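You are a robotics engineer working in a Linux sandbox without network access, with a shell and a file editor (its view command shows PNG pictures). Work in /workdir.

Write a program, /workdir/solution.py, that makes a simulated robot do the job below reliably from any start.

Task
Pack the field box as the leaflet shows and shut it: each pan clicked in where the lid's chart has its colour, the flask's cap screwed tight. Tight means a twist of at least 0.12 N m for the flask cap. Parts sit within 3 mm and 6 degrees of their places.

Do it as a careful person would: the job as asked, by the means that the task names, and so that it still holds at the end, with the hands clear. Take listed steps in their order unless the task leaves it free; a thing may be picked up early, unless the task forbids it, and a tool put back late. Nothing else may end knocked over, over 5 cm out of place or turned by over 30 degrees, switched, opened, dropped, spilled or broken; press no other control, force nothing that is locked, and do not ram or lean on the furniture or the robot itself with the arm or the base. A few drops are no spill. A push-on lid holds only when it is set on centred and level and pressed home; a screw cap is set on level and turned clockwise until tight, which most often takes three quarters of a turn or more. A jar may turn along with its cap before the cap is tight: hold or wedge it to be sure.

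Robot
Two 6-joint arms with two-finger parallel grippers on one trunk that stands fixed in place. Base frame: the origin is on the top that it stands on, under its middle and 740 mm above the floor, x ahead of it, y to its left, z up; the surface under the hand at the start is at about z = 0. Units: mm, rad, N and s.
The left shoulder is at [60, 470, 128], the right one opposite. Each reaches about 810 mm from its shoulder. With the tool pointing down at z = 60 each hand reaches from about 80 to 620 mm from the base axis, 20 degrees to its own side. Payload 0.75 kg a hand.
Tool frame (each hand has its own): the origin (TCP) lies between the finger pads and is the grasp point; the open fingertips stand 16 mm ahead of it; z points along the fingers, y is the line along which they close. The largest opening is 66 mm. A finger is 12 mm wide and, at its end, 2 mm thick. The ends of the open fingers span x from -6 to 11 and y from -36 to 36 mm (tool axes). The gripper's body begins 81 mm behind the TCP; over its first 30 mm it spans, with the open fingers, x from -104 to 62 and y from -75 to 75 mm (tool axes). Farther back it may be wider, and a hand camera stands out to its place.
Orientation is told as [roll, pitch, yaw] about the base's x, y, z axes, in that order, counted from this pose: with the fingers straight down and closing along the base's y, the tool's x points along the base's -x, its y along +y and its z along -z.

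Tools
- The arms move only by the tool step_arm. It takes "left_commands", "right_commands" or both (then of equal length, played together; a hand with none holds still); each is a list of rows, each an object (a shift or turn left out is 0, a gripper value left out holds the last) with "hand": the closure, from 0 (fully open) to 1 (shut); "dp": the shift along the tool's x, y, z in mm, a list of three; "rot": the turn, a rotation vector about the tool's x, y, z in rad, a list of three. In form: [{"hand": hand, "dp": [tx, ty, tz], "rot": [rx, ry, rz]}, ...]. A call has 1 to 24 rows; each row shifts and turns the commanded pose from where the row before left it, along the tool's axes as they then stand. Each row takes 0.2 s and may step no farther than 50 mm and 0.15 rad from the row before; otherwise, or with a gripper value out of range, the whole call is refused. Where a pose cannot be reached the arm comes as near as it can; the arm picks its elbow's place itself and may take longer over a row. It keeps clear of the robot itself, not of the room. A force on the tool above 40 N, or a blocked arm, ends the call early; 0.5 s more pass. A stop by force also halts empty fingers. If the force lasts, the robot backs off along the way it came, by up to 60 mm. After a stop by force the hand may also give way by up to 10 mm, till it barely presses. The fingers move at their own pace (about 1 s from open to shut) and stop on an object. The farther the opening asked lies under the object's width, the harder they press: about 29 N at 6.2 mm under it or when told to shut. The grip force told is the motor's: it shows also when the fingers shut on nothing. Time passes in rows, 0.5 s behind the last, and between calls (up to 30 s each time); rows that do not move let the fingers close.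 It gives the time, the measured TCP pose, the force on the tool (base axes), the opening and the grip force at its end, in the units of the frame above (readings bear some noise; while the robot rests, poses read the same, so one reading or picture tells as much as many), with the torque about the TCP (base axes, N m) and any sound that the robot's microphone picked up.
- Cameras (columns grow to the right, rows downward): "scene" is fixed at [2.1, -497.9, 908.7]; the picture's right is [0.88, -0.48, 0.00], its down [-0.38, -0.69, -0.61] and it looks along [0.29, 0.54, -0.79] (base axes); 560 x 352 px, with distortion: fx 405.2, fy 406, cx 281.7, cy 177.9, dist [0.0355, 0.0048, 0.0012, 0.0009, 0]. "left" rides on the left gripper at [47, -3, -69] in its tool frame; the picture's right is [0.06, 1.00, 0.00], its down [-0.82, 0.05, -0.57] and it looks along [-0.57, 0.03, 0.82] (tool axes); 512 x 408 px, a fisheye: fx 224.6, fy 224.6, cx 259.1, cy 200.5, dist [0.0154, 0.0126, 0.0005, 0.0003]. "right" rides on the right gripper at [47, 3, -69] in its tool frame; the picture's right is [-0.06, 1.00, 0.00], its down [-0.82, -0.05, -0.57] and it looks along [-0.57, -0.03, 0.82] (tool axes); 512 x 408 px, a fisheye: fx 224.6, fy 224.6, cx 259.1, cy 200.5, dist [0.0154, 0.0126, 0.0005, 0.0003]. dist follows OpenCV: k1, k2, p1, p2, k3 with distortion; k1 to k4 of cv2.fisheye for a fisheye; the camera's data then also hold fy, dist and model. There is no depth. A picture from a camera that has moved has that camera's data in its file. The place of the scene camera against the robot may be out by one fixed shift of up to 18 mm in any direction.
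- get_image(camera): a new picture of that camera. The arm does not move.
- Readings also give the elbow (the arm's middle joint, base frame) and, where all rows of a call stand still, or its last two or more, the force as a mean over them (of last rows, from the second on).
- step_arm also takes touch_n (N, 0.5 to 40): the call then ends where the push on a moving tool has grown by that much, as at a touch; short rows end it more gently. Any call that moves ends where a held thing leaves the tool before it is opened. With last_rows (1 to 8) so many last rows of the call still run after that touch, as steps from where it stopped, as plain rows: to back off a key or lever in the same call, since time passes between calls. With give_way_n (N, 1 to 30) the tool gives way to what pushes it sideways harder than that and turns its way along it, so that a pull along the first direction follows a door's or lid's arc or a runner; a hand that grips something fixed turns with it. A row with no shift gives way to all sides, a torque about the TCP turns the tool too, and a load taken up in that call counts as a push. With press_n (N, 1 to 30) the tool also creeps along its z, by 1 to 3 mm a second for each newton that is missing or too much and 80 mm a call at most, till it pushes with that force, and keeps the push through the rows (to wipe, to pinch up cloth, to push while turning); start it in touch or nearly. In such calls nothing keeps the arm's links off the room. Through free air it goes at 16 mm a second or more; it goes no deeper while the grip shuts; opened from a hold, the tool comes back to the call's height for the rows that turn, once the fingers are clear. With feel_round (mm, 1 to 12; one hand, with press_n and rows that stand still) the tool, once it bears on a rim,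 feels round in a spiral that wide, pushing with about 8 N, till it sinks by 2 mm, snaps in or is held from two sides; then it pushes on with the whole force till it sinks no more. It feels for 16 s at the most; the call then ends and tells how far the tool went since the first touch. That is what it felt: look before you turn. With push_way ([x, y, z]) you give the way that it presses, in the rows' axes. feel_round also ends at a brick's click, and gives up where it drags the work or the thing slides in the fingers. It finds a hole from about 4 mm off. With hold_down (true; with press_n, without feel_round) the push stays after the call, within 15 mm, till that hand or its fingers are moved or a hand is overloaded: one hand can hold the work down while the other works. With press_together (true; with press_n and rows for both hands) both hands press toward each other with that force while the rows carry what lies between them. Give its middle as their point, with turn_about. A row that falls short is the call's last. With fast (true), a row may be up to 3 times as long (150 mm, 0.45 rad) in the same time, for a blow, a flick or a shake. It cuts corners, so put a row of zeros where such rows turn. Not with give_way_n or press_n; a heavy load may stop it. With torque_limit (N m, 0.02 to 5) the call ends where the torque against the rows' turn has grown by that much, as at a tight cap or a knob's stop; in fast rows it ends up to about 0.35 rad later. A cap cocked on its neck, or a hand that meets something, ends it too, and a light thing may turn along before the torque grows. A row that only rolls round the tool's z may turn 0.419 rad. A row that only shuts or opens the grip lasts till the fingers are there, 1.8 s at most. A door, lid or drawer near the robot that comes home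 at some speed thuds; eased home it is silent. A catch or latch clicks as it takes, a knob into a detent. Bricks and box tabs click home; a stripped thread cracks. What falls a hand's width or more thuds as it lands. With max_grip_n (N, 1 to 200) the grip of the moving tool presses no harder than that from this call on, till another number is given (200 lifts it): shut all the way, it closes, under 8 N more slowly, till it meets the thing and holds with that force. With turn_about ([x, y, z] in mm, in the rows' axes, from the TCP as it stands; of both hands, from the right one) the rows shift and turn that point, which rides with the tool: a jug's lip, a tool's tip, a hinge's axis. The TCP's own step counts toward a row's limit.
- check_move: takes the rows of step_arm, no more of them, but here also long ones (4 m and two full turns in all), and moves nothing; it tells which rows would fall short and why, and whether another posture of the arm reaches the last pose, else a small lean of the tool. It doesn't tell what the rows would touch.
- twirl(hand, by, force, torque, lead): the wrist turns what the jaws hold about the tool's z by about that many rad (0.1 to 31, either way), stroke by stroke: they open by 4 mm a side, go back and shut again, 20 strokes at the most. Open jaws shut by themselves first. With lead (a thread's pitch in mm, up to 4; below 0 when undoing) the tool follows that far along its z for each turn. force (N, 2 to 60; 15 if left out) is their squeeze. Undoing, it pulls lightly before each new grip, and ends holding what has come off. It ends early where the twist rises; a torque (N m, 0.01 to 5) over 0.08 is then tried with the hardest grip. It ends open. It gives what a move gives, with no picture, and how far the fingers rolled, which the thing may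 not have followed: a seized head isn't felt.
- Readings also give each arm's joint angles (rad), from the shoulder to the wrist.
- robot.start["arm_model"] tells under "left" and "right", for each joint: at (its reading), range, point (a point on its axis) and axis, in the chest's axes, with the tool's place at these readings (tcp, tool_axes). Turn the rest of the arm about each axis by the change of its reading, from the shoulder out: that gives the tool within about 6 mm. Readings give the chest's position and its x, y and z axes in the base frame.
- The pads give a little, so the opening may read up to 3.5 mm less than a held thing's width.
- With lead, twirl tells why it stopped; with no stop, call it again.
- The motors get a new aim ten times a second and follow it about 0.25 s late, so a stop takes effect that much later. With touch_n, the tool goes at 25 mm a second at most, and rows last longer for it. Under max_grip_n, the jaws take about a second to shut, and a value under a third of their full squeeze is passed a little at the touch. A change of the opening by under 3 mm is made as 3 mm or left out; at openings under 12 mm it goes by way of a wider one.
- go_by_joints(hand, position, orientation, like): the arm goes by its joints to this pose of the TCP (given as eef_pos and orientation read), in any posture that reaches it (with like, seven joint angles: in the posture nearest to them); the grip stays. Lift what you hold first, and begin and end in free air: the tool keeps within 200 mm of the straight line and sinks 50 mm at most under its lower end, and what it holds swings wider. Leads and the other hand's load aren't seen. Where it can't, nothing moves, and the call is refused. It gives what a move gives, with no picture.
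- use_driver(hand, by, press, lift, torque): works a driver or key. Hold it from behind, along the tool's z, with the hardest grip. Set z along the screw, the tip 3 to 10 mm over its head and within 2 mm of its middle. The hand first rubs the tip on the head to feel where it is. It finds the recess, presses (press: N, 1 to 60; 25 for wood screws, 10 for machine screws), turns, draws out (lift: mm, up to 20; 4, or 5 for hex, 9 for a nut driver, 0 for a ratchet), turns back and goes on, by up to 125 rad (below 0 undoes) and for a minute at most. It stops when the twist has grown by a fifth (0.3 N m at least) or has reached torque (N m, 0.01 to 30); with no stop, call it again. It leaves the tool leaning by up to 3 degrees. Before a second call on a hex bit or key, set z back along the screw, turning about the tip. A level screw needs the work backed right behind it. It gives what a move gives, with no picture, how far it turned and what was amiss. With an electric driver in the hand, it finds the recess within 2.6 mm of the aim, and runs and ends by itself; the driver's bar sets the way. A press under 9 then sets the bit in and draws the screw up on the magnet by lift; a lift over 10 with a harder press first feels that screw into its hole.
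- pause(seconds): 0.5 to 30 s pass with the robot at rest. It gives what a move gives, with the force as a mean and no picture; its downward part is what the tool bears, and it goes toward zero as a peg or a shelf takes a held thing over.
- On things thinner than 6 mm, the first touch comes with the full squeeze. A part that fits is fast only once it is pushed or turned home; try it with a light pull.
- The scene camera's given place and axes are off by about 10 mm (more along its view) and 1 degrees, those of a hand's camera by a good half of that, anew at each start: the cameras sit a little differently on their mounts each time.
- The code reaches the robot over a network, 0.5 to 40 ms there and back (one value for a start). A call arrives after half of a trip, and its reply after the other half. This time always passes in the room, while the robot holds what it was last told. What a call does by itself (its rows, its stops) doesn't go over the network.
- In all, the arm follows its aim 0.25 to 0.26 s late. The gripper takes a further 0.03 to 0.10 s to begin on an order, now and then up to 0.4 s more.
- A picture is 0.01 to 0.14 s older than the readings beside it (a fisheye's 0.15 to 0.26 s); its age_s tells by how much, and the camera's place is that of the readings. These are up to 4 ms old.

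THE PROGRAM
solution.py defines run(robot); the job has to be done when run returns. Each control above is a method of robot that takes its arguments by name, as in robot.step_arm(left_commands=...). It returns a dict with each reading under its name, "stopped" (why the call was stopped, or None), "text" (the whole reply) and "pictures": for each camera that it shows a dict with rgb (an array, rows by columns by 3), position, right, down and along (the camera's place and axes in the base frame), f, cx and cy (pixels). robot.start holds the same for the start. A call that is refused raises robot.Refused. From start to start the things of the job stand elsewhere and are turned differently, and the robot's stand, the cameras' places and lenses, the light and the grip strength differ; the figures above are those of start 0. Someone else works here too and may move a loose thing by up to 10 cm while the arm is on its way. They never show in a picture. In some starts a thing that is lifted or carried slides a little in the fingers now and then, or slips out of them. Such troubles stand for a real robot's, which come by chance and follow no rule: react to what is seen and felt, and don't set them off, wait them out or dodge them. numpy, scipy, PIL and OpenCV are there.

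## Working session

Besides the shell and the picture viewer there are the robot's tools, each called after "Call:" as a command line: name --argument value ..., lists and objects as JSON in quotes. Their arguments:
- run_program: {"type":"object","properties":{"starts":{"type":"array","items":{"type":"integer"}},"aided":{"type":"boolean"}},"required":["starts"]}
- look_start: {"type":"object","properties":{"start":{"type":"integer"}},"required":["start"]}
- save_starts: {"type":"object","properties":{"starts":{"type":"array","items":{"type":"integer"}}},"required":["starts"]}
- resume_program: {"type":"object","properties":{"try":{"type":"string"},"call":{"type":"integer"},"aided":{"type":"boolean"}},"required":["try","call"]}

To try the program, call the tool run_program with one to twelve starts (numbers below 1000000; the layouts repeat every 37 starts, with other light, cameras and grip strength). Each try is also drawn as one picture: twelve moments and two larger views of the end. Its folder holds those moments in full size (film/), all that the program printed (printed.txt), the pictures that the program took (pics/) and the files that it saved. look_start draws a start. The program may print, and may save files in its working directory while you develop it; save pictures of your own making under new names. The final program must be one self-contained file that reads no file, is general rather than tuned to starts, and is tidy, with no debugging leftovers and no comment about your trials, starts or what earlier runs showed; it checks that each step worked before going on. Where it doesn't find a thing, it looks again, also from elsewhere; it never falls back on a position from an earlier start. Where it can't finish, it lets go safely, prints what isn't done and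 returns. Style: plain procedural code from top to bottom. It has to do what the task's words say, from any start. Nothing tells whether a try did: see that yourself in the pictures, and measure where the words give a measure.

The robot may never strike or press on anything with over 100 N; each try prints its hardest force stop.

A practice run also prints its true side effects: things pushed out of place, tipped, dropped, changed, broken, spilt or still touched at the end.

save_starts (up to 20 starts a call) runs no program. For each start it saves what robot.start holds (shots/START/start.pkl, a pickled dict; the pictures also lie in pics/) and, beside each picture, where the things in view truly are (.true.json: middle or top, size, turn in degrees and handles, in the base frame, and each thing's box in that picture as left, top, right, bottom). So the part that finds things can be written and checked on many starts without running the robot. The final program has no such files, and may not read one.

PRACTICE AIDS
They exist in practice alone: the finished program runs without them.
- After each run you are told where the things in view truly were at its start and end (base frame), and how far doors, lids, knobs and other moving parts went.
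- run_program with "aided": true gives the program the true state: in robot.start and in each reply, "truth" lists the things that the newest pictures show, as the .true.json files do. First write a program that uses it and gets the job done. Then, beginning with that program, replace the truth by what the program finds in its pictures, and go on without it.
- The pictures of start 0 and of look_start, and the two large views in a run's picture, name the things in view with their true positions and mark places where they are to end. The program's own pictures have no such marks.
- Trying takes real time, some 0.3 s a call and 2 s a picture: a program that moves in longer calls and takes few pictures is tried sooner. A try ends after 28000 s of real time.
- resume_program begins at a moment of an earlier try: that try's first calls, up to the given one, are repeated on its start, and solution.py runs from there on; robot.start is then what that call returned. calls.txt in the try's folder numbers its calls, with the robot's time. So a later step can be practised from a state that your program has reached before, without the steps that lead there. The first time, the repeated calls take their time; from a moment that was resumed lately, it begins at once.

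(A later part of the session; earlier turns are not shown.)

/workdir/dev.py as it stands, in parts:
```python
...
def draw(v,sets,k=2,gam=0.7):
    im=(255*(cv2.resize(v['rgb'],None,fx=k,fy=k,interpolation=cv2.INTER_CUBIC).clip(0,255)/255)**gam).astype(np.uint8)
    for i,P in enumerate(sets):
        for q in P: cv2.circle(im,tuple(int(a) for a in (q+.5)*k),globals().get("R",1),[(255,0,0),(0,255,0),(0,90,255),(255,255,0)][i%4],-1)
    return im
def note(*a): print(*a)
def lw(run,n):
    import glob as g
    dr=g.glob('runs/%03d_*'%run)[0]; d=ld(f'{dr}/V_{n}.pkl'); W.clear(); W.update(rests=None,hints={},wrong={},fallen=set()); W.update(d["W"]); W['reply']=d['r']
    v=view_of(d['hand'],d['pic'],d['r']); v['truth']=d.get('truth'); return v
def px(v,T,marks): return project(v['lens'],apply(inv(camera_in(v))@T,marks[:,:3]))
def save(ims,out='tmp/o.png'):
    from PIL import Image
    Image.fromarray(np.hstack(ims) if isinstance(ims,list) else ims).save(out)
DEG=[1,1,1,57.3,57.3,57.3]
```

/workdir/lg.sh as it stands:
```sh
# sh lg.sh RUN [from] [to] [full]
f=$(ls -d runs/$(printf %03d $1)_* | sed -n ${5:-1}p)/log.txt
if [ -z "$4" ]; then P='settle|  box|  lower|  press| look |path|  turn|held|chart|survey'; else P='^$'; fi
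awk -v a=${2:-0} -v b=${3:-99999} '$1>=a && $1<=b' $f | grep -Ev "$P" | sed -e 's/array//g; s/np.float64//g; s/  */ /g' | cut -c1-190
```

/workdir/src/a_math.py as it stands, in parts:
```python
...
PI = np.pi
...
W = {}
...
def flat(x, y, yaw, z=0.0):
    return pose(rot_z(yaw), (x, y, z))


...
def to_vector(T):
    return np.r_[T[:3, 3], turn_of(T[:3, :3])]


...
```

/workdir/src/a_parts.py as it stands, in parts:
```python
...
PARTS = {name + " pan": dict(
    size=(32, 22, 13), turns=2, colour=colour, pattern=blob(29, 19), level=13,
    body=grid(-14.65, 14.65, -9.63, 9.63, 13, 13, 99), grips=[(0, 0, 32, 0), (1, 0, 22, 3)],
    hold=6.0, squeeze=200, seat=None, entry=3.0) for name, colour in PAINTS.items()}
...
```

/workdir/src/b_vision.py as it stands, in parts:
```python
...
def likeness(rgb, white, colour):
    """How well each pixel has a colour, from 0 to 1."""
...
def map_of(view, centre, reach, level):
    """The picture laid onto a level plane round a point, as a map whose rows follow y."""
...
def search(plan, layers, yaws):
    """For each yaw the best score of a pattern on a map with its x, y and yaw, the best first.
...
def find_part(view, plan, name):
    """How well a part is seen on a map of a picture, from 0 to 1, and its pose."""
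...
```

```bash
cd /workdir; cat src/b_vision.py src/e_survey.py
```

```text
# ------------------------------------------------------------------ seeing

FINGER_UP = np.array([0.199, 0.436, -1])
FINGER_DOWN = np.array([-0.353, 0.095, -1])


def finger_corners(opening):
    """For each finger the ends of its tip and the edges that rise from them."""
    for side in (1, -1):
        mirror = np.array([1, side, 1])
        yield (side, mirror * [9.1, opening / 2 + 1.7, 0], mirror * FINGER_UP,
               mirror * [-0.8, opening / 2, 0], mirror * FINGER_DOWN)


def finger_marks(opening):
    marks = []
    for side, outer, up, inner, down in finger_corners(opening):
        lines = np.vstack([along(outer + 30 * up, outer + 2 * up, 10),
                           along(inner + [7.5, 0, 0], inner + [1.5, 0, 0], 6),
                           along(inner + 2 * down, inner + 35 * down, 10)])
        marks.append(lines * [1, 1, 1, side, side, side])
    return np.vstack(marks)


def view_of(hand, picture, reply):
    rgb = np.asarray(picture["rgb"], np.float32)
    return {"hand": hand, "lens": {k: picture[k] for k in ("f", "fy", "cx", "cy", "dist")},
            "rgb": rgb, "grey": np.log(rgb.mean(2) + 4), "pale": np.log(rgb.min(2) + 25),
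            "opening": reply[hand + "_width"], "joints": read_joints(hand, reply)}


def look(hand):
    return view_of(hand, W["robot"].get_image(camera=hand)["pictures"][hand], W["reply"])


def tips_in(view, state=None):
    hand = view["hand"]
    return forward(shoulder_of(hand, state), view["joints"] + offsets(hand, state))


def camera_in(view):
    return tips_in(view) @ W[view["hand"]]["mount"]


def find_mount(hand, views):
    """Finds where the camera sits on the hand from the outlines of the fingers."""
    picture = W["robot"].start["pictures"][hand]
    axes = Rotation.from_matrix(np.array([picture[k] for k in ("right", "down", "along")]).T).as_matrix()
    given = inv(read_pose(hand, W["robot"].start)) @ pose(axes, picture["position"])
    shifts = np.array(list(itertools.product(np.arange(-18, 18.1, 1.5), repeat=3)))
    score = 0
    for view in views:
        marks = finger_marks(view["opening"])
        normals = line_pixels(view["lens"], moved(inv(given), marks))[1]
        pixels = project(view["lens"], apply(inv(given), marks[:, :3] - shifts[:, None]))
        grey = cv2.GaussianBlur(view["grey"], (0, 0), 1.5)
        score += np.clip(sample(grey, pixels + 2 * normals) - sample(grey, pixels - 2 * normals), -0.2, 0.3).mean(1)

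    def mount(x):
        return shifted(given @ pose(turned(x[3:])), x[:3])

    def marks_at(x, view):
        return moved(inv(mount(x)), finger_marks(view["opening"]))

    x = np.r_[shifts[score.argmax()], 0, 0, 0]
    for reach in (2.5, 1.5, 1.0):
        seen = [trace(v["lens"], np.sqrt(v["rgb"].mean(2)), marks_at(x, v), reach) for v in views]
        x = solve(lambda y: np.concatenate([line_errors(v["lens"], marks_at(y, v), found)[contrast > 0.15]
                                            for v, (found, contrast) in zip(views, seen)]),
                  x, [5, 5, 6, 0.008, 0.008, 0.008], 0.4)[0]
    W[hand]["mount"] = mount(x)


def open_pixels(view):
    """A mask of the picture without the fingers and the dark border."""
    if "open" not in view:
        lens, camera = view["lens"], inv(W[view["hand"]]["mount"])
        mask = np.zeros(view["grey"].shape, np.uint8)
        cv2.circle(mask, (int(lens["cx"]), int(lens["cy"])), 246, 1, -1)
        rise = np.linspace(0, 1, 20)[:, None]
        for side, outer, up, inner, down in finger_corners(view["opening"]):
            rim = np.vstack([(outer + 75 * rise * up)[::-1], inner + 95 * rise * down])
            pixels = np.vstack([project(lens, apply(camera, rim)), [[lens["cx"] + side * 400, 500]]])
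            cv2.fillPoly(mask, [np.round(pixels).astype(np.int32)], 0)
        view["open"] = cv2.erode(mask, np.ones((7, 7), np.uint8), borderValue=0).astype(np.float32)
    return view["open"]


def hidden(eye, points, solids):
    """Which points lie behind one of the solids, seen from the eye."""
    behind = np.zeros(len(points), bool)
    for _, T, half in solids:
        start, ends = apply(inv(T), eye), apply(inv(T), points)
        a, b = (-half - start) / (ends - start + 1e-9), (half - start) / (ends - start + 1e-9)
        enters, leaves = np.minimum(a, b).max(1), np.maximum(a, b).min(1)
        behind |= (enters < leaves) & (enters < 1) & (leaves > 0)
    return behind


def in_sight(view, camera, points, solids=()):
    pixels = project(view["lens"], apply(inv(camera), points))
    return (sample(open_pixels(view), pixels) > 0.99) & ~hidden(camera[:3, 3], points, solids)


def balanced(view):
    """The picture without its colour cast."""
    if "balanced" not in view:
        pixels = cv2.blur(view["rgb"], (3, 3))[open_pixels(view) > 0] + 3
        pixels = pixels[pixels.max(1) < 252]
        pixels = pixels[pixels.min(1) >= np.percentile(pixels.min(1), 90)]
        view["balanced"] = (view["rgb"] + 3) / np.median(pixels / pixels.mean(1, keepdims=True), 0)
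    return view["balanced"]


def white_of(view):
    return np.percentile(balanced(view)[::4, ::4].min(2), 97)


def hue_axis(hue):
    return np.cos(np.radians(hue - np.array([0, 120, 240], np.float32))) / 1.5


def likeness(rgb, white, colour):
    """How well each pixel has a colour, from 0 to 1."""
    hue, saturations, values = colour
    top = rgb.max(-1) + 1e-3
    result = 1
    for measure, (low, high) in ((1 - rgb.min(-1) / top, saturations), (top / white, values)):
        result = result * np.clip(0.5 + np.minimum(measure - low if low else 1, high - measure) / 0.08, 0, 1)
    if hue is not None:
        off = np.arctan2(rgb @ hue_axis(hue + 90), rgb @ hue_axis(hue))
        result = result * np.clip(2 - abs(off) / 0.12, 0, 1)
    return result


def contrast_image(view, colour):
    """An image that is darker on things of this colour than round them."""
    rgb = balanced(view)
    weights = np.full(3, 1 / 3) if colour[0] is None else -hue_axis(colour[0])
    return rgb @ weights.astype(np.float32) / np.percentile(rgb[::4, ::4], 85)


# --------------------------------------------------------------- searching

MAP_STEP = 1.25


def map_of(view, centre, reach, level):
    """The picture laid onto a level plane round a point, as a map whose rows follow y."""
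    x, y = (c + np.arange(-reach, reach, MAP_STEP) for c in centre[:2])
    points = np.stack(np.broadcast_arrays(x[None], y[:, None], level), -1)
    camera = camera_in(view)
    pixels = project(view["lens"], apply(inv(camera), points)).astype(np.float32)
    rgb, seen = (cv2.remap(image, pixels, None, cv2.INTER_LINEAR) for image in (balanced(view), open_pixels(view)))
    seen = (seen > 0.99) & (norm(points[..., :2] - camera[:2, 3], axis=-1) < 1.5 * camera[2, 3])
    solids = [s for s in furniture() if s[0] in ("leaflet", "base")]
    if W["lid"] is not None:
        solids.append(solid("lid", lid_pose(W["lid"]), -136, 136, -151, 3, -3, LID_DEPTH + 3))
    coarse = points[::4, ::4]
    behind = hidden(camera[:3, 3], coarse.reshape(-1, 3), solids).reshape(coarse.shape[:2])
    seen &= ~behind.repeat(4, 0).repeat(4, 1)[:len(y), :len(x)]
    rgb = cv2.GaussianBlur(rgb, (0, 0), 0.7)
    white = cv2.blur(cv2.dilate(rgb.min(2) * seen, np.ones((45, 45))), (11, 11))
    return {"x": x, "y": y, "rgb": rgb, "white": np.maximum(white, 0.75 * white_of(view)), "seen": seen}


def ridges_in(plan):
    """Thin bright lines on a plain ground, from -1 to 1."""
    grey, rgb = np.log(plan["rgb"].mean(2) + 1), cv2.GaussianBlur(plan["rgb"], (0, 0), 2)
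    ridges = cv2.GaussianBlur(grey, (0, 0), 0.9) - cv2.GaussianBlur(grey, (0, 0), 3)
    return np.clip(ridges / 0.03, -1, 1) * (rgb.max(2) < 1.2 * rgb.min(2))


def search(plan, layers, yaws):
    """For each yaw the best score of a pattern on a map with its x, y and yaw, the best first.

    A layer of the pattern is an image, its value where nothing is seen, and the points that
    count for and against it.
    """
    half = int(max(norm(np.vstack(points)[:, :2], axis=1).max() for _, _, points in layers) / MAP_STEP) + 2
    images = [np.where(plan["seen"], image, unseen).astype(np.float32) for image, unseen, _ in layers]
    matches = []
    for yaw in yaws:
        scores = 0
        for image, (_, _, pattern) in zip(images, layers):
            kernel = np.zeros((2 * half + 1,) * 2, np.float32)
            for points, sign in zip(pattern, (1, -1)):
                cells = np.round(points @ rot_z(yaw).T / MAP_STEP).astype(int) + half
                np.add.at(kernel, (cells[:, 1], cells[:, 0]), sign / len(points))
            scores += cv2.filter2D(image, -1, kernel, borderType=cv2.BORDER_REPLICATE)
        _, score, _, (i, j) = cv2.minMaxLoc(scores)
        matches.append((score / len(layers), plan["x"][i], plan["y"][j], yaw))
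    return sorted(matches, reverse=True)


def search_tray(view):
    """The score and pose of the tray under the camera."""
    plan = map_of(view, camera_in(view)[:3, 3], 260, 12)
    rim = cv2.GaussianBlur(likeness(plan["rgb"], plan["white"], TRAY_RIM), (0, 0), 1.5)
    pattern = [lines(outline(-x, x, -y, y, 0, 8, 15)) for x, y in (TRAY_HALF, TRAY_HALF - 8)]
    score, *place = search(plan, [(rim, 0, pattern)], np.radians(np.arange(-90, 90, 2)))[0]
    return score, flat(*place)


def badge_share(view, T, points, colour):
    """How many of the points of a part at T have a colour. Hidden ones count a little."""
    camera, points = camera_in(view), apply(T, points)
    rgb = sample(balanced(view), project(view["lens"], apply(inv(camera), points)))
    return np.where(in_sight(view, camera, points), likeness(rgb, white_of(view), colour), 0.25).mean()


def find_part(view, plan, name):
    """How well a part is seen on a map of a picture, from 0 to 1, and its pose."""
    part, best, tried = PARTS[name], (0, None), []
    period = 2 * PI / part["turns"]
    for x, y in W["wrong"].get(name, [])[1:]:
        plan = dict(plan, seen=plan["seen"] & (np.hypot(plan["x"] - x, plan["y"][:, None] - y) > 20))
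    layers = [(ridges_in(plan), 0, pattern) if colour is None
              else (likeness(plan["rgb"], plan["white"], colour), 0.3, pattern)
              for colour, pattern in [(part["colour"], part["pattern"])] + part.get("trim", [])]
    if (abs(layers[0][0]) * plan["seen"]).sum() < 20:
        return best
    for score, x, y, yaw in search(plan, layers, np.arange(0, period, min(0.2, 6 / part["size"][0]))):
        if score < 0.5 or len(tried) == 5 or best[0] > 0.9:
            break
        if all(np.hypot(x - a, y - b) > 10 or abs(wrap(yaw - c, period)) > 0.45 for a, b, c in tried):
            tried.append((x, y, yaw))
            for shift in [(0, 0, 0)] + part.get("repeats", []):
                T, share = fit_lying(view, name, flat(x, y, yaw, support([x, y, 0])) @ flat(*shift))
                if "badge" in part:
                    share *= min(1, 0.45 + badge_share(view, T, *part["badge"]))
                best = max(best, (0.7 * share + 0.3 * min(score, 1), T), key=first)
    return best


# ----------------------------------------------------------------- fitting

BLUR = 1.0


def part_features(view, name, eye, on_dark, scale=1):
    """Groups of (marks, image, is a ridge) that a part shows to an eye in its own frame."""
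    part = PARTS[name]
    if on_dark and "edges_on_dark" in part:
        return [(part["edges_on_dark"], view["grey"], False)]
    groups = [(part[kind], view["grey"], kind == "ridges") for kind in ("edges", "ridges") if kind in part]
    if "body" in part:
        groups.append((silhouette(part["body"] * scale, eye), contrast_image(view, part["colour"]), False))
    return groups


def count_of(groups):
    return sum(len(marks) for marks, _, _ in groups)


def fit(lens, groups, seen_from, y, reaches):
    """Fits a pose with six standard normal parameters to the lines in a picture.

    Returns the parameters, their information, and how many marks were met.
    """
    def errors(y):
        T = seen_from(y)
        return np.concatenate([line_errors(lens, moved(T, marks), found)[contrast > 0.02]
                               for (marks, _, _), (found, contrast) in zip(groups, traced)])

    for reach in reaches:
        traced = [trace(lens, image, moved(seen_from(y), marks), reach, ridge) for marks, image, ridge in groups]
        y, info = solve(errors, y, np.ones(6), reach / 2.5)
    middle = apply(seen_from(y), np.vstack([g[0] for g in groups])[:, :3].mean(0))
    return y, info, (abs(errors(y)) < max(BLUR, 0.75 * lens["f"] / norm(middle))).sum()


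def best_shift(lens, groups, seen_from, reach):
    """The level shift of the marks, up to `reach`, with which they meet a picture's lines best."""
    shifts = grid(-reach, reach, -reach, reach, spacing=1.2)
    score = 0
    for marks, image, ridge in groups:
        marks = moved(seen_from, marks)
        across = line_pixels(lens, marks)[1] * lens["f"] / norm(marks[:, :3], axis=1, keepdims=True)
        pixels = project(lens, marks[:, :3] + (shifts @ seen_from[:3, :3].T)[:, None])
        image = cv2.GaussianBlur(image, (0, 0), 1.0)
        before, after = (sample(image, pixels + s * across) for s in ((-2.5, 2.5) if ridge else (-1, 1)))
        response = sample(image, pixels) - np.maximum(before, after) if ridge else after - before
        score += np.clip(response / 0.1, 0, 1).sum(1)
    return shifts[(score * (1 - 0.1 * (norm(shifts, axis=1) / reach) ** 2)).argmax()]


def in_view(view, T, groups, solids):
    """The groups, in a frame at T, without the marks that are hidden."""
    groups = [(marks[in_sight(view, camera_in(view), apply(T, marks[:, :3]), solids)], image, ridge)
              for marks, image, ridge in groups]
    return [g for g in groups if len(g[0])]


def fit_part(view, name, T, spread, reaches=(5, 3, 1.5), held=False, least=0.4):
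    """Fits a part near the pose T. Returns its pose and the share of its marks that were met.

    `spread` is how far it may be off, in its own axes or, if it is held, in the hand's.
    If fewer than the share `least` of its marks are in sight, those that lack count as missed.
    """
    camera, share, scale = camera_in(view), 0, 1
    middle = pose((inv(T) @ tips_in(view))[:3, :3] if held else None, (0, 0, PARTS[name]["size"][2] / 2))
    if held and name == "sponge":
        scale = np.where(abs(middle[:3, 1]) > 0.7, (view["opening"] + 0.3) / np.array(PARTS[name]["size"]), 1)
    start, y, on_dark = T @ middle, np.zeros(6), not held and support(T[:3, 3]) != TRAY_FLOOR

    def placed(y):
        return start @ from_vector(y * spread) @ inv(middle)

    for reaches in (reaches, reaches[1:]):
        groups = part_features(view, name, apply(inv(placed(y)), camera[:3, 3]), on_dark, scale)
        total = count_of(groups)
        groups = in_view(view, placed(y), groups, lid_solids() + covers(name))
        if not groups:
            return T, 0
        y, _, met = fit(view["lens"], groups, lambda y: inv(camera) @ placed(y), y, reaches)
        share = met / max(count_of(groups), least * total)
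    return placed(y), share


def fit_lying(view, name, T):
    """Fits a part that lies near the pose T. One that has fallen may lie on top of something, or aslant."""
    if name == "brush" and (W["rests"] is None or norm((T - W["rests"])[:2, 3]) < 40):
        T = raised(T, REST_HEIGHT)
    depth = 0.5 if name == "brush" or camera_in(view)[2, 3] > 200 else 2
    found, share = fit_part(view, name, T, [5, 5, depth, 0.01, 0.01, 0.3])
    if name in W["fallen"]:
        other, more = fit_part(view, name, T, [6, 6, 10, 0.2, 0.2, 0.3])
        if more > share + 0.1 and other[2, 3] > T[2, 3] - 3:
            return other, more
    return levelled(found), share


def covers(name):
    """The packed parts that may hide a part, but for pans from each other."""
    return [s for other in W["boxed"] if other != name and not (other in PANS and name in PANS)
            for s in part_solids(other, place_of(other), 0.5 if other in PANS else 2.5)]


def box_features(view):
    """The ribs, walls, chart and packed parts that should be in plain sight, in the box's frame."""
    box, held = box_pose(), W[view["hand"]]["held"]
    eye = apply(inv(box), camera_in(view)[:3, 3])
    solids = lid_solids() + (part_solids(held[0], tips_in(view) @ held[1], 1.5) if held else [])
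    facing = ((eye - WALL_FEET[:, :3]) * np.cross(WALL_FEET[:, 3:], [0, 0, 1])).sum(1) > 0.3 * eye[2]
    ribs, walls = (marks[norm(marks[:, :2] - eye[:2], axis=1) < 2 * eye[2]] for marks in (RIBS, WALL_FEET[facing]))
    groups = in_view(view, box, [(ribs, view["grey"], True), (walls, view["grey"], False)],
                     sum((part_solids(name, place_of(name), 2.5) for name in W["boxed"]), solids))
    others = in_view(view, box, [(moved(inv(box) @ lid_pose(W["lid"]), PATCHES), view["pale"], False)], solids)
    for name, T in W["boxed"].items():
        if "body" in PARTS[name] and norm(T[:2, 3] - eye[:2]) < 2 * eye[2]:
            marks = silhouette(apply(T, PARTS[name]["body"]), eye, 2 if name in PANS else 6)
            others += in_view(view, box, [(marks, contrast_image(view, PARTS[name]["colour"]), False)], solids + covers(name))
    every = 1 + count_of(others) // 120
    return groups + [(marks[::every], image, ridge) for marks, image, ridge in others]


def fit_box(view, place=None):
    """Fits the box in a picture, where it was last seen or at a new x, y and yaw.

    Returns the share of its marks that were met, the pose of the fingertips in its frame, and
    W["state"] and W["spread"] as this fit would refine them.
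    """
    state, spread, mount = W["state"], W["spread"].copy(), W[view["hand"]]["mount"]
    spread[18:, 18:] += np.diag([0.4, 0.4, 0.002] if place is None else [20, 20, 0.1]) ** 2
    if place is not None:
        state = np.r_[state[:18], place]
    known, W["state"] = W["state"], state
    groups = box_features(view)
    W["state"] = known
    total = count_of(groups)
    if total < 20:
        return 0, None, state, spread
    expected = inv(box_pose(state)) @ tips_in(view)
    slopes = np.stack([to_vector(inv(expected) @ inv(box_pose(state + d)) @ tips_in(view, state + d)) / 1e-5
                       for d in np.eye(len(state)) * 1e-5], 1)
    root = np.linalg.cholesky(slopes @ spread @ slopes.T + np.diag([1, 1, 0.7, 0.004, 0.004, 0.005]) ** 2)
    start = shifted(expected, -best_shift(view["lens"], groups, inv(expected @ mount), 12))
    y, info, met = fit(view["lens"], groups, lambda y: inv(expected @ from_vector(root @ y) @ mount),
                       inv(root) @ to_vector(inv(expected) @ start), (4, 3, 2, 1.4))
    note("  box", int(met), total, y, place)  #dev
    gain = spread @ slopes.T @ inv(root).T
    return (met / max(total, 30 if place is None else 70), expected @ from_vector(root @ y), state + gain @ y,
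            spread - gain @ (np.eye(6) - inv(np.eye(6) + info / 2)) @ gain.T)


def box_guesses(view, centre, yaws):
    """Places at which a picture may show the box: by the pattern of its ribs, then by its packed parts."""
    lid, W["lid"] = W["lid"], None
    floor, tops = map_of(view, centre, 290, 7), map_of(view, centre, 290, 18)
    W["lid"] = lid
    yield search(floor, [(ridges_in(floor), 0, [lines(RIBS)])], yaws)[0][1:]
    for name in W["boxed"]:
        quality, T = find_part(view, tops, name)
        if quality > 0.7 and name != "cap":
            box = same_way_round(name, T, place_of(name)) @ inv(W["boxed"][name])
            yield np.r_[box[:2, 3], yaw_of(box)]


def find_box(view, centre=None, yaws=None):
    """Finds the box in a picture, and refines the arm's offsets and the box's place with it.

    Returns the box's pose as this arm sees it, or None.
    """
    best = (0,)
    if centre is None:
        best, centre, yaws = fit_box(view), W["state"][18:20], W["state"][20] + np.radians(np.arange(-40, 41, 2))
    if best[0] < 0.8:
        for place in box_guesses(view, centre, yaws):
            other = fit_box(view, place)
            best = other if other[0] > best[0] + 0.07 else best
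            if best[0] >= 0.8:
                break
    if best[0] < 0.65:
        return None
    W["state"], W["spread"] = best[2:]
    return tips_in(view) @ inv(best[1])


# ------------------------------------------------------------ looking round

SIDE = {"left": 1, "right": -1}
HIGH = 210.0


def down_at(x, y, z, yaw=0.0):
    return pose(rot_z(yaw) @ DOWN, (x, y, z))


def park(hand):
    """Takes a hand out of the other's way."""
    if SIDE[hand] * tips(hand)[1, 3] < 350 or tips(hand)[2, 3] < 150:
        travel(hand, down_at(260, SIDE[hand] * 420, HIGH))


def nearest_hand(place):
    return min(HANDS, key=lambda hand: norm(place - SHOULDER[hand][:2]))


def call_on(hand):
    park(HANDS[1 - HANDS.index(hand)])


def look_from(hand, x, y, z=HIGH, turn=0.0):
    """A picture from above a point, or from as near to there as the arm can get, with the wrist turned."""
    call_on(hand)
    points, solids = carried_points(hand), obstacles()
    for share, more in itertools.product((0, 0.15, 0.3, 0.5), (0, 0.5, -0.5, 1, -1)):
        toward = np.array([x + share * (260 - x), y + share * (SIDE[hand] * 100 - y)]) - SHOULDER[hand][:2]
        place = SHOULDER[hand][:2] + unit(toward) * np.clip(norm(toward), 230, np.sqrt(585 ** 2 - (z + 88) ** 2))
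        T = down_at(*place, z, np.arctan2(toward[1], toward[0]) + turn + more)
        if within_reach(hand, T) and clearances(hand, [joints_for(hand, T)], points, solids)[0] > 0:
            break
    travel(hand, T)
    return look(hand)


def spot_parts(view, names, seen):
    """Adds the parts that a picture shows better than those before it to `seen`."""
    plan = map_of(view, camera_in(view)[:3, 3], 220, 16)
    for name in names:
        if seen.get(name, (0,))[0] < 0.9:
            seen[name] = max(seen.get(name, (0.6, None)), find_part(view, plan, name), key=first)


def search_for(name):
    """Looks for a part from above: first where it was last known to be, then all over the table."""
    hint, seen = W["hints"].get(name), {}
    places = [np.array([x, y]) for y in (330, -330, 150, -130, 20, 480, -480) for x in (190, 370)]
    if hint is not None:
        places = [hint] + sorted(places, key=lambda place: norm(place - hint))
    for place, turn in itertools.product(places, (0.9, -0.9)):
        spot_parts(look_from(nearest_hand(place), *place, HIGH, turn), [name], seen)
        if seen[name][0] > 0.75:
            break
    note("search", name, seen[name][0], None if seen[name][1] is None else to_vector(seen[name][1]) * DEG, truth(name))  #dev
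    if seen[name][1] is None:
        W["wrong"].pop(name, None)
        raise Trouble("the %s was not found" % name)
    W["loose"][name] = seen[name][1]


def read_chart(views):
    """The pan for each socket as the lid's chart has it, or None while a patch has not been seen.

    Each picture comes with the lid's pose in its camera's frame.
    """
    scores = np.zeros((len(CHART), len(PANS)))
    for view, lid in views:
        for k, middle in enumerate(CHART):
            patch = grid(-9, 9, -12, 12, spacing=3) + middle
            paper = grid(21, 23, -12, 12, spacing=3) * [np.copysign(1, -middle[0]), 1, 1] + middle
            colours = [sample(balanced(view), project(view["lens"], apply(lid, points)))
                       [in_sight(view, np.eye(4), apply(lid, points))] for points in (patch, paper)]
            if len(colours[0]) > 30 and len(colours[1]) > 8:
                rgb = np.median(colours[0], 0) / np.median(colours[1], 0)
                scores[k] = np.maximum(scores[k], [likeness(rgb, 1, PARTS[name]["colour"]) for name in PANS])
    sockets, pans = linear_sum_assignment(-scores)
    note("chart", scores[sockets, pans], pans)  #dev
    return [PANS[k] for k in pans] if scores[sockets, pans].min() > 0.3 else None


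def locate_box(hand):
    """Searches for the box from above, all round the table's middle. Returns the picture and its pose."""
    places = [(250, 30), (180, 90), (320, 100), (200, -40)]
    for x, y in [W["state"][18:20]] * (W["lid"] is not None) + places:
        view = look_from(hand, x, y)
        lid, W["lid"] = W["lid"], LID_OPEN
        box = find_box(view, (x, y), np.radians(np.arange(0, 360, 2.5)))
        if box is not None:
            return view, box
        W["lid"] = lid
    raise Trouble("the box was not found")


def view_box(hand, u, v, turn=0.0):
    """Looks at the box from above a point of it. Returns the picture and the box's pose in it."""
    view = look_from(hand, *apply(box_pose(), [u, v, 0])[:2], 185, turn)
    box = find_box(view)
    return locate_box(hand) if box is None else (view, box)


def survey():
    """Finds the box, the trays and the parts. Reads the order of the pans from the lid's chart."""
    robot, views = W["robot"], {}
    for hand in HANDS:
        views[hand] = [look_from(hand, x, SIDE[hand] * 310, turn=SIDE[hand] * turn) for x, turn in ((200, 0.85), (360, 0.5))]
        find_mount(hand, [view_of(hand, robot.start["pictures"][hand], robot.start)] + views[hand])
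    locate_box("left")
    pictures = []
    for u, v, turn in ((-70, -40, 0.9), (70, -40, -0.9), (0, -70, 0), (-50, -70, -1.4), (50, -70, 1.4),
                       (0, -20, 1.4), (0, -20, -1.4), (0, -40, 2.5), (0, -40, -2.5)):
        view, box = view_box("left", u, v, turn)
        pictures.append((view, inv(camera_in(view)) @ box @ inv(box_pose()) @ lid_pose(W["lid"])))
        W["chart"] = read_chart(pictures)
        if W["chart"] and len(pictures) > 1:
            break
    else:
        raise Trouble("the lid's chart could not be read")
    W["seats"].update(zip(W["chart"], PAN_SOCKETS))
    for u in (70, -70):
        view_box("right", u, -30)
    W["trays"] = [T for score, T in (max(map(search_tray, views[hand]), key=first) for hand in HANDS) if score > 0.1]
    seen = {}
    for view in views["left"] + views["right"]:
        spot_parts(view, PARTS, seen)
    W["loose"] = {name: T for name, (_, T) in seen.items() if T is not None}
    note("survey", W["state"], {k: (round(float(q), 2), None if T is None else T[:3, 3]) for k, (q, T) in seen.items()})  #dev
    for name in PARTS:
        if name not in W["loose"]:
            with contextlib.suppress(Trouble):
                search_for(name)
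    W["rests"] = W["loose"].get("brush")
    return True
```

```bash
cd /workdir; sh lg.sh 36 925 975 1 1 | cut -c1-200; grep -n "survey" runs/036_start11/log.txt | cut -c1-200 | head -30; cat devlog.py
```

```text
 925.0 lower [ 1.01 0.52 0.4 -0.24 -0.63 -0.22] [0.68 1.43 1.46]
 926.1 lower [ 0.96 0.52 -0.58 -0.26 -0.46 -0.31] [ 0.2 -0.44 3.83]
 927.0 look 103 right [357.08 34.54 13.73]
 927.0 held 0.97 [-0.02 -0.04 -0.08 -0.01 -0.04 -0.13]
 927.0 box 103 111 [-0.68 0.24 0.2 0.47 -0.06 0.9 ] None
 927.0 hover [ 0.23 -0.47 -1.18 -0.25 -0.35 -0.52] [-0.1 -4.92 9.64] ([357.0, 36.0, 16.0], -175.0, 1, [5.0, 28.0], ([104.43, -11.14, 16. ]))
 931.0 look 104 right [354.95 34.38 60.39]
 931.0 box 165 177 [-0.43 0.03 0.02 -0.56 -0.81 0.31] None
 931.0 after sponge 1.00 [-0.46 -0.08 -1.22 -0.08 -0.14 -1.2 ] ([356.0, 36.0, 16.0], -176.0, 0, [5.0, 27.0], ([103.43, -11.06, 16. ]))
 931.0 ===== tube
 931.0 plan tube 20.63 inf ('left', 187) [25.71 0.31 8.93 2.84 -0.07 -0.5 ] [270. -60. 0.]
 931.0 path 0 20.00 [20. 20.]
 944.8 path 0 1.49 [20. 17.14]
 951.6 look 105 left [388.3 241.21 49.31]
 951.6 seen tube 0.51 (([ 5.69, 9.24, -1.87]), (0.0)) ([366.0, 205.0, 12.0], -91.0, 5, [3.0, 21.0], ([128.12, 156.43, 12. ]))
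 951.6 seen tube 0.51 (([ 5.69, 9.24, -1.87]), (0.0)) ([366.0, 205.0, 12.0], -91.0, 5, [3.0, 21.0], ([128.12, 156.43, 12. ]))
 951.6 TROUBLE tube the tube is not where it was
 954.7 path 7 2.19 [15.62 20. ]
 964.0 look 106 left [358.04 211.34 210.31]
 964.0 path 0 21.42 [20. 20.]
 970.7 look 107 left [357.55 209.12 210.25]
 970.7 search tube 0.77 [364.95 213. 4.06 0. 0. -5.1 ] ([366.0, 205.0, 12.0], -91.0, 5, [3.0, 21.0], ([128.12, 156.43, 12. ]))
 970.7 plan tube inf inf () None inf
 970.7 TROUBLE tube no arm can take the tube to its place
46:  52.1 survey [ -0.01  -0.     0.     0.04   0.02   0.04  -1.49  -0.02  -0.09  -0.01  -0.01   0.     0.06  -0.     0.03   0.97  -0.96   0.02 249.74  43.87   0.05] {'lemon pan': (1.0, array([180.04,


import pickle, time
LOG = open('log.txt', 'w')
np.set_printoptions(precision=2, suppress=True, linewidth=220)
def note(*a):
    print('%6.1f' % W['reply']['time'], *[('%.2f' % x if isinstance(x, float) else x) for x in a], file=LOG, flush=True)
def dump(name):
    pickle.dump({k: v for k, v in W.items() if k != 'robot'}, open(name + '.pkl', 'wb'))
_look = look
def look(hand):
    r = W["robot"].get_image(camera=hand); p = r["pictures"][hand]
    v = view_of(hand, p, W["reply"]); n = W['n'] = W.get('n', -1) + 1
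    v['truth'] = W['truth'] = r.get('truth')
    keep = {k: x for k, x in W.items() if k not in ('robot', 'reply', 'views')}
    pickle.dump({'pic': p, 'r': {k: x for k, x in W['reply'].items() if k != 'pictures'}, 'truth': r.get('truth'), 'hand': hand, 'W': keep}, open('V_%d.pkl' % n, 'wb'))
    note('look', n, hand, tips(hand)[:3, 3])
    return v
def truth(name):
    for t in W.get('truth') or []:
        if name in t['name']:
            b = [x for x in W['truth'] if x['name'] == 'field box']
            c = apply(inv(flat(*b[0]['centre'][:2], np.radians(b[0]['yaw']))), t['centre']) if b else None
            return t['centre'], t['yaw'], t['tilt'], t['foot_top_z'], c
DEG = [1, 1, 1, 57.3, 57.3, 57.3]
_command = command
MOT = open('motion.pkl', 'wb')
def command(hand, angles, **o):
    import sys
    f = sys._getframe(1); who = []
    while f and len(who) < 5: who.append(f.f_code.co_name); f = f.f_back
    rec = dict(hand=hand, q0=read_joints(hand, W['reply']), a0=backward(SHOULDER[hand], W[hand]['aim']), aims=np.array(angles) - offsets(hand), t0=W['reply']['time'], sag=W[hand]['sag'], play=W[hand]['play'], who=who, o=o, held=W[hand]['held'] and W[hand]['held'][0])
    try:
        return _command(hand, angles, **o)
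    finally:
        rec.update(q1=read_joints(hand, W['reply']), t1=W['reply']['time'], force=force_on(hand), torque=W['reply'][hand + '_torque'], stopped=W['reply']['stopped'])
        pickle.dump(rec, MOT); MOT.flush()
```

```bash
cd /workdir; python - <<'E'
import re
s=open('dev.py').read()
s=s.replace("def lw(run,n):\n    import glob as g\n    dr=g.glob('runs/%03d_*'%run)[0]","def lw(run,n,k=0):\n    import glob as g\n    dr=sorted(g.glob('runs/%03d_*'%run))[k]")
open('dev.py','w').write(s)
E
cat mot.py; cat > tmp/t.py <<'E'
from dev import *
ims=[]
for n in (105,107):
    v=lw(36,n,0); T=W['loose'].get('tube'); print(to_vector(T)*DEG if T is not None else None)
    ims.append(draw(v,[],k=2))
save(ims)
E
python tmp/t.py; sed -n 46p runs/036_start11/log.txt
```

```text
exec(open('dev.py').read())
def motion(run):
    R=[]
    for f in glob.glob('runs/%03d_*/motion.pkl'%run):
        f=open(f,'rb')
        while True:
            try: R.append(pickle.load(f))
            except EOFError: break
    return R
[359.78 210.27   4.04   0.     0.    -3.33]
None
  52.1 survey [ -0.01  -0.     0.     0.04   0.02   0.04  -1.49  -0.02  -0.09  -0.01  -0.01   0.     0.06  -0.     0.03   0.97  -0.96   0.02 249.74  43.87   0.05] {'lemon pan': (1.0, array([180.04, 258.67,   3.93])), 'tangerine pan': (0.94, array([279.3 , 268.72,   3.99])), 'vermilion pan': (0.6, None), 'opera pan': (0.97, array([366.19, 319.4 ,   4.03])), 'mauve pan': (0.97, array([286.19, 380.42,   3.87])), 'azure pan': (0.97, array([275.94, 212.97,   3.91])), 'lagoon pan': (0.97, array([202.49, 385.69,   3.82])), 'leaf green pan': (0.96, array([282.6 , 324.61,   3.78])), 'earth brown pan': (0.95, array([370.06, 375.19,   3.85])), 'black pan': (0.94, array([171.87, 342.23,   3.76])), 'flask': (0.82, array([ 359.21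, -192.32,    3.67])), 'cap': (1.0, array([ 356.45, -267.41,    3.76])), 'sponge': (0.88, array([ 356.59, -343.1 ,    3.61])), 'tube': (0.8, array([359.78, 210.27,   4.04])), 'brush': (0.91, array([ 186.31, -261.88,   12.32])), 'eraser': (0.91, array([363.59, 262.99,   3.69])), 'insert': (0.85, array([ 262.9 , -265.22,    4.1 ]))}
```

View /workdir/tmp/o.png

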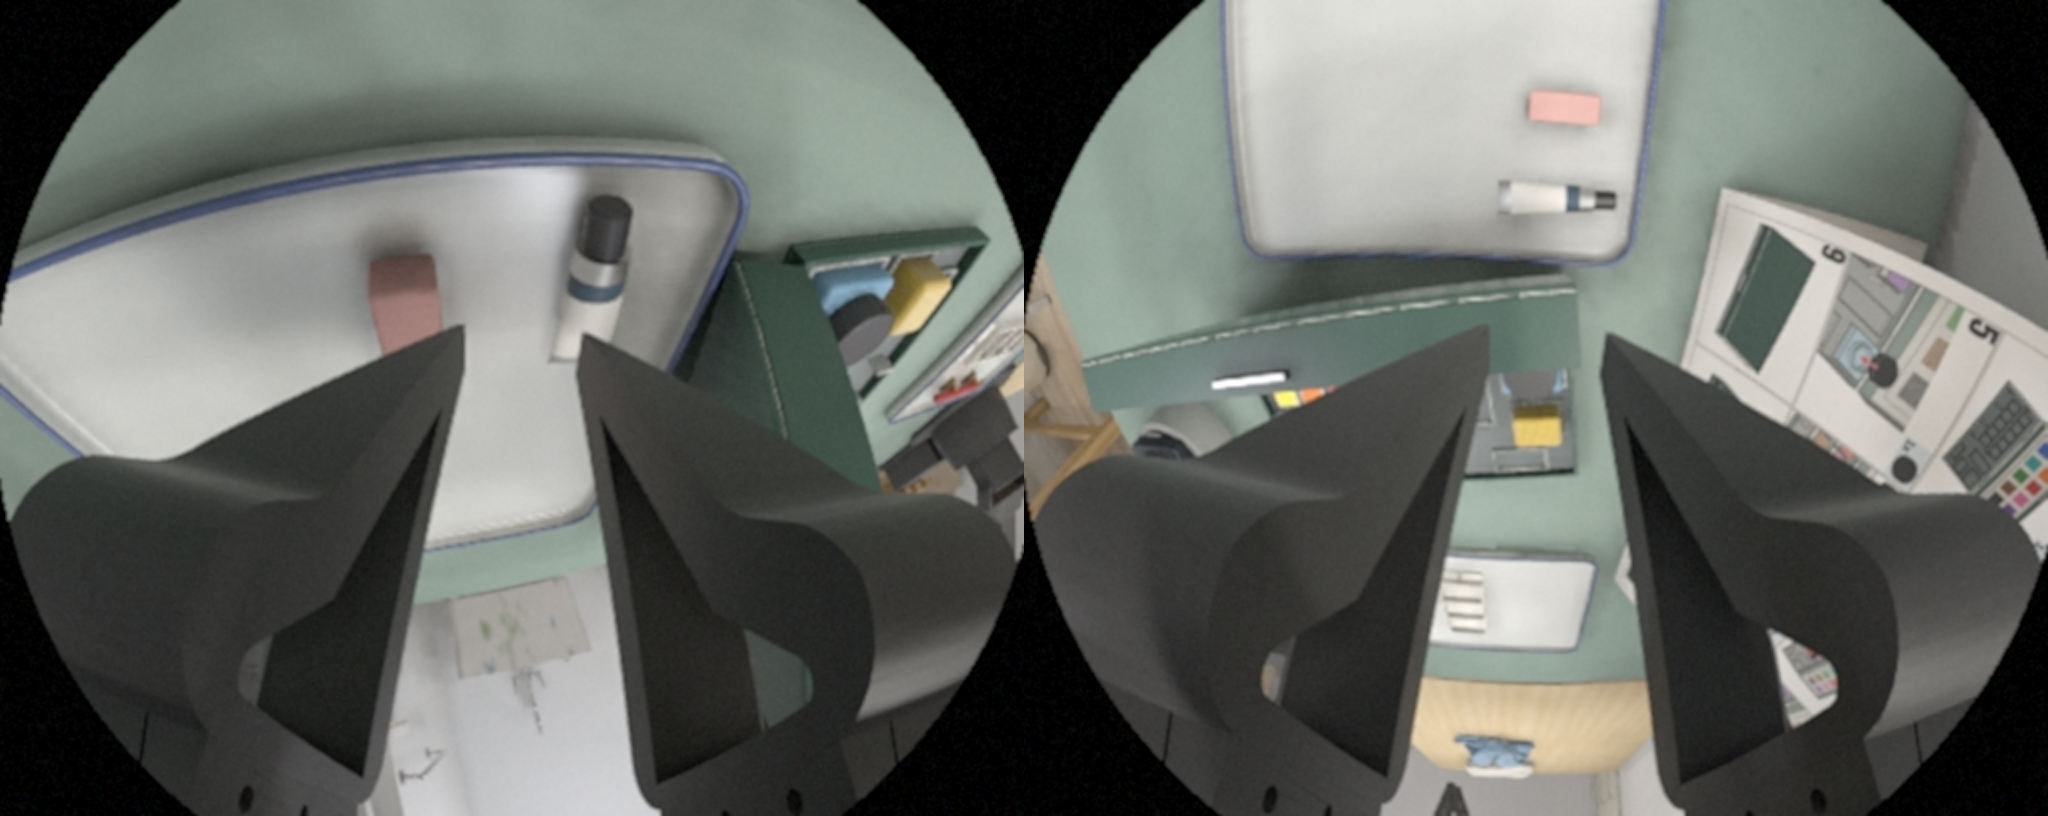

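```bash
cd /workdir; cat src/a_math.py | sed -n 1,297p | grep -n "^def \|^[A-Z_, ]* = " | cut -c1-170; cat src/d_motion.py
```

```text
22:PI = np.pi
23:HANDS = ("left", "right")
26:W = {}
35:def rot_x(a):
40:def rot_y(a):
45:def rot_z(a):
50:def pose(R=None, t=(0, 0, 0)):
51:    T = np.eye(4)
58:def flat(x, y, yaw, z=0.0):
62:def turn_of(R):
66:def turned(v):
70:def from_vector(x):
74:def to_vector(T):
78:def apply(T, points):
82:def shifted(T, d):
86:def raised(T, dz):
90:def yaw_of(T):
94:def tilt_of(T):
98:def wrap(a, period=2 * PI):
102:def unit(v):
106:def solve(residuals, x, prior, scale, rounds=4):
115:        J = np.stack([(residuals(x + d) - r) / d.sum() for d in np.diag(prior * 1e-4)], 1)
124:SHOULDER = {"left": np.array([60, 470, 127.9]), "right": np.array([60, -470, 127.9])}
125:DOWN = np.diag([-1.0, 1, -1])
126:UPPER_ARM, CRANK = np.hypot(59.55, 300), np.arctan2(59.55, 300)
127:FOREARM, WRIST_TO_TCP, TCP_TO_TIP = 300.0, 199.7, 16.0
128:TIP = pose(t=(0, 0, TCP_TO_TIP))
129:JOINT_LOW = np.array([-2.9, -1.7, 0.36, -2.6, 0.25, -2.9])
130:JOINT_HIGH = np.array([2.9, 1.18, 3.0, 2.6, 2.1, 2.9])
133:def arm_points(shoulder, q):
135:    R = rot_z(q[0]) @ rot_y(q[1])
137:    R = R @ rot_y(q[2])
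139:    R = R @ rot_z(q[3]) @ rot_y(q[4]) @ rot_z(q[5])
143:def forward(shoulder, q):
147:def backward(shoulder, T):
155:    M = (rot_z(swing) @ rot_y(lean + bend)).T @ T[:3, :3]
160:def read_pose(hand, reply):
161:    R = Rotation.from_euler("xyz", reply[hand + "_orientation"]).as_matrix() @ DOWN
165:def read_joints(hand, reply):
171:ARM_SPREAD = [0.025, 0.02, 0.025, 0.05, 0.04, 0.05, 6, 6, 2]
174:def offsets(hand, state=None):
178:def shoulder_of(hand, state=None):
182:def box_pose(state=None):
186:def pose_at(hand, q):
190:def joints_for(hand, T):
194:def joints(hand):
198:def tips(hand):
204:def project(lens, points):
215:def sample(image, pixels):
223:def along(a, b, count):
230:def outline(x0, x1, y0, y1, z, spacing, corner=2.0):
240:def ring(x, y, z, radius, count):
246:def silhouette(points, eye, spacing=3.0):
260:def moved(T, marks):
264:def line_pixels(lens, marks):
271:def line_errors(lens, marks, found):
276:def trace(lens, image, marks, reach, ridge=False):


# ------------------------------------------------------------------ moving

# About how far each soft joint trails its command, and how far it yields to a torque of 1 N m.
PLAY = np.array([3.5, 11, 8, 3, 3, 1.5]) * 1e-3
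YIELD = np.array([13, 2.1, 2.4, 25, 15, 25]) * 1e-3
MOST_SAG = 0.07


def opening_of(hand):
    return W["reply"][hand + "_width"]


def force_on(hand):
    return np.array(W["reply"].get(hand + "_mean force") or W["reply"][hand + "_wrist_force"])


def step(hand, rows, **options):
    """Plays rows on one hand, notes the sounds, and returns why the call stopped early, if it did."""
    try:
        W["reply"] = W["robot"].step_arm(**{hand + "_commands": rows}, **options)
    except W["robot"].Refused as refusal:
        raise Trouble("a move of the %s arm was refused: %s" % (hand, refusal))
    lines = W["reply"]["text"].splitlines()
    heard = [line for line in lines if line.startswith("heard")]
    W["sounds"] += heard
    stopped = W["reply"]["stopped"] or next((line for line in lines if "short by" in line), None)
    if heard or stopped: note("step", heard, stopped)  #dev
    if stopped:
        W[hand]["aim"] = forward(SHOULDER[hand], read_joints(hand, W["reply"]) + W[hand]["sag"])
    return stopped


def check_hold(hand):
    held = W[hand]["held"]
    if held and ("left the tool" in (W["reply"]["stopped"] or "") or opening_of(hand) < W[hand]["across"] / 2):
        W[hand]["held"] = None
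        W["fallen"].add(held[0])
        mark_missing(held[0], tips(hand)[:3, 3])
        raise Trouble("the %s slipped out of the fingers" % held[0])


def aimed_joints(hand):
    return backward(SHOULDER[hand], W[hand]["aim"]) + offsets(hand)


def command(hand, angles, stride=45, rest=1, **options):
    """Aims the joints at a list of angles in turn. Returns why the arm stopped early, if it did."""
    moves, aim = [], W[hand]["aim"]
    for q in angles:
        here, aim = aim, forward(SHOULDER[hand], q - offsets(hand))
        move = to_vector(TIP @ inv(here) @ aim @ inv(TIP))
        count = int(max(norm(move[:3]) / stride, norm(move[3:]) / 0.145)) + 1
        moves += [np.r_[turned(move[3:] * i / count).T @ move[:3], move[3:]] / count for i in range(count)]
    moves += [np.zeros(6)] * rest
    for batch in (moves[k:k + 24] for k in range(0, len(moves), 24)):
        stopped = step(hand, [{"dp": move[:3].tolist(), "rot": move[3:].tolist()} for move in batch], **options)
        if not stopped:
            W[hand]["aim"] = functools.reduce(np.matmul, map(from_vector, batch), W[hand]["aim"] @ inv(TIP)) @ TIP
        check_hold(hand)
        if stopped:
            return stopped
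    return None


def move_through(hand, angles, learn=(0.4, 0.25), **options):
    """Takes the joints through a list of angles, with the lead that their sag and their play need.

    Both are learnt anew, by these shares, from where the joints come to rest.
    """
    sag, play, start = W[hand]["sag"], W[hand]["play"], joints(hand)
    ways = np.clip(wrap(np.diff([start, *angles], axis=0)) / 0.001, -1, 1)
    for k in range(1, len(ways)):
        ways[k] = np.where(ways[k] == 0, ways[k - 1], ways[k])
    stopped = command(hand, np.array(angles) + sag + ways * play, **options)
    if learn and not stopped:
        lack, went = wrap(angles[-1] - joints(hand)), wrap(joints(hand) - start)
        lack = np.where((abs(went) > 0.002) | (abs(lack) > 0.002), lack, 0)
        W[hand]["sag"] = np.clip(sag + learn[0] * lack, -MOST_SAG, MOST_SAG)
        W[hand]["play"] = np.clip(play + learn[1] * lack * ways[-1], 0.6 * PLAY, 1.7 * PLAY)
    return stopped


def move_to(hand, goal, **options):
    """Takes the fingertips straight to a pose nearby."""
    here = tips(hand)
    shift, turn = goal[:3, 3] - here[:3, 3], turn_of(goal[:3, :3] @ here[:3, :3].T)
    shares = np.linspace(0, 1, int(max(norm(shift) / 25, norm(turn) / 0.14)) + 2)[1:]
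    return move_through(hand, [joints_for(hand, pose(turned(s * turn) @ here[:3, :3], here[:3, 3] + s * shift))
                               for s in shares], **options)


def miss_of(T, goal, point):
    return np.r_[apply(T, point) - apply(goal, point), turn_of(T[:3, :3] @ goal[:3, :3].T)]


def slopes_at(hand, point):
    """How a point of the hand shifts, and the hand turns, with each joint."""
    q = joints(hand)
    return np.stack([miss_of(pose_at(hand, q + d), tips(hand), point) / 1e-5 for d in np.eye(6) * 1e-5], 1)


def nudge(hand, goal, point=(0, 0, 0), **options):
    """A small step that brings a point of the hand to its place at the goal pose.

    It is made with the joints that have least play, as long as the hand hardly tilts by that.
    """
    scales = np.array([0.2, 0.2, 0.8, 0.015, 0.015, 0.008])
    miss, slopes = miss_of(tips(hand), goal, point) / scales, slopes_at(hand, point) / scales[:, None]
    for used in ([3, 4, 5], [0, 3, 4, 5], [1, 3, 4, 5], [0, 1, 3, 4, 5]):
        change = np.zeros(6)
        change[used] = np.linalg.lstsq(slopes[:, used], -miss, rcond=None)[0]
        if abs(miss + slopes @ change).max() < 0.8 and abs(change).max() < 0.03:
            return move_through(hand, [joints(hand) + change], **options)
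    return move_to(hand, goal, **options)


def settle(hand, goal, tolerance, point=(0, 0, 0), tries=6, headroom=1.0):
    """Nudges the hand until the point is within a sideways tolerance of its goal, or a little above it."""
    for attempt in range(tries + 1):
        miss = miss_of(tips(hand), goal, point)
        note("  settle", miss * [1, 1, 1, 57.3, 57.3, 57.3], W[hand]["sag"][:3] * 1e3, W[hand]["play"][:3] * 1e3)  #dev
        if norm(miss[:2]) < tolerance and abs(miss[2] - headroom) < max(1, tolerance) + headroom and norm(miss[3:]) < 0.012 + 0.01 * tolerance:
            return True
        if attempt == tries or nudge(hand, goal, point):
            return False


def bear(hand, force, point, stance):
    """Moves the aim so that a point of the hand, which rests on something, pushes down that much more.

    The joints that would twist the hand are steered back to the angles of `stance`.
    """
    torques = -slopes_at(hand, point)[2] * force / 1000
    drift = (joints(hand) - stance) * [1, 0, 0, 1, 0, 1]
    return command(hand, [aimed_joints(hand) + YIELD * torques - 0.8 * drift], stride=4, rest=2)


def lower(hand, goal, point=(0, 0, 0), limit=5.0):
    """Goes down to a pose until the hand is there or rests on something. Returns how far above it ends."""
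    learnt, idle = {key: W[hand][key] for key in ("sag", "play")}, force_on(hand)[2]
    for _ in range(12):
        height = miss_of(tips(hand), goal, point)[2]
        if height < 0.3 or force_on(hand)[2] - idle > limit:
            break
        stopped = nudge(hand, raised(goal, max(-0.7, height - 5)), point, rest=2)
        note("  lower", miss_of(tips(hand), goal, point) * DEG, force_on(hand))  #dev
        if stopped:
            break
    W[hand].update(learnt)
    return miss_of(tips(hand), goal, point)[2]


def relax(hand):
    """Takes the push off the hand where it stands."""
    command(hand, [joints(hand) + W[hand]["sag"]])


def carried_points(hand):
    points, held = hand_points(opening_of(hand)), W[hand]["held"]
    if held:
        points = np.vstack([points, apply(held[1], part_points(held[0]))])
    return points


def back_off(hand, rise, solids):
    """Goes straight up, and then to where there is room."""
    above, points = raised(tips(hand), rise), carried_points(hand)
    gate = way_out(hand, above, points, solids, clearances(hand, [joints(hand)], points, solids)[0] - 1)[1]
    move_to(hand, above, rest=int(gate is None), learn=0)
    if gate is not None:
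        move_to(hand, gate)


def path_to(hand, goal):
    return find_path(hand, joints(hand), joints_for(hand, goal), carried_points(hand), obstacles())


def travel(hand, goal, short=0):
    """Takes the fingertips to a pose through free air, or stops so far short of it."""
    path = path_to(hand, goal)
    if path is None:
        raise Trouble("there is no free way for the %s arm" % hand)
    while path and norm((pose_at(hand, path[-1]) - goal)[:3, 3]) < short:
        path.pop()
    if path:
        stopped = move_through(hand, path, learn=(0.8, 0))
        if stopped or norm((tips(hand) - pose_at(hand, path[-1]))[:3, 3]) > 25:
            W[hand]["sag"] = np.zeros(6)
            W[hand]["aim"] = read_pose(hand, W["reply"])
            raise Trouble("the %s arm did not get where it should: %s" % (hand, stopped))


def set_fingers(hand, opening, **options):
    step(hand, [{"hand": float(np.clip(1 - opening / OPEN_WIDTH, 0, 1))}], **options)
```

```bash
cd /workdir; cat > tmp/t.py <<'E'
from dev import *
from PIL import Image
v=lw(36,105,0); T=W['loose']['tube']; part=PARTS['tube']
plan=map_of(v,T[:3,3],35+36,T[2,3]+11)
layers=[(likeness(plan["rgb"], plan["white"], colour), 0.3, pattern) for colour, pattern in [(part["colour"], part["pattern"])] + part.get("trim", [])]
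m=search(plan,layers,np.arange(0,2*PI,6/72))[:3]; print(m)
q,F=find_part(v,plan,'tube'); print(q,to_vector(F)*DEG)
T0=flat(*m[0][1:],4)
a=draw(v,[px(v,T0,part['edges']),px(v,F,part['edges'])],k=4)[300:900,900:1500]
k=4
maps=[cv2.resize((np.dstack([l[0]]*3)*255*plan['seen'][...,None]).astype(np.uint8),(300,300),interpolation=0) for l in layers]+[cv2.resize(plan['rgb'].clip(0,255).astype(np.uint8),(300,300))]
b=np.vstack([np.hstack(maps[:2]),np.hstack(maps[2:])])
save([a,b])
E
python tmp/t.py
```

```text
[(0.8890937169392904, np.float64(365.0264714355244), np.float64(216.77369433528284), np.float64(6.0)), (0.8862465222676595, np.float64(365.0264714355244), np.float64(218.02369433528284), np.float64(5.916666666666666)), (0.8586559295654297, np.float64(363.7764714355244), np.float64(214.27369433528284), np.float64(6.083333333333333))]
0.510914161593415 [365.47 219.52   2.16   0.     0.   -21.61]
```

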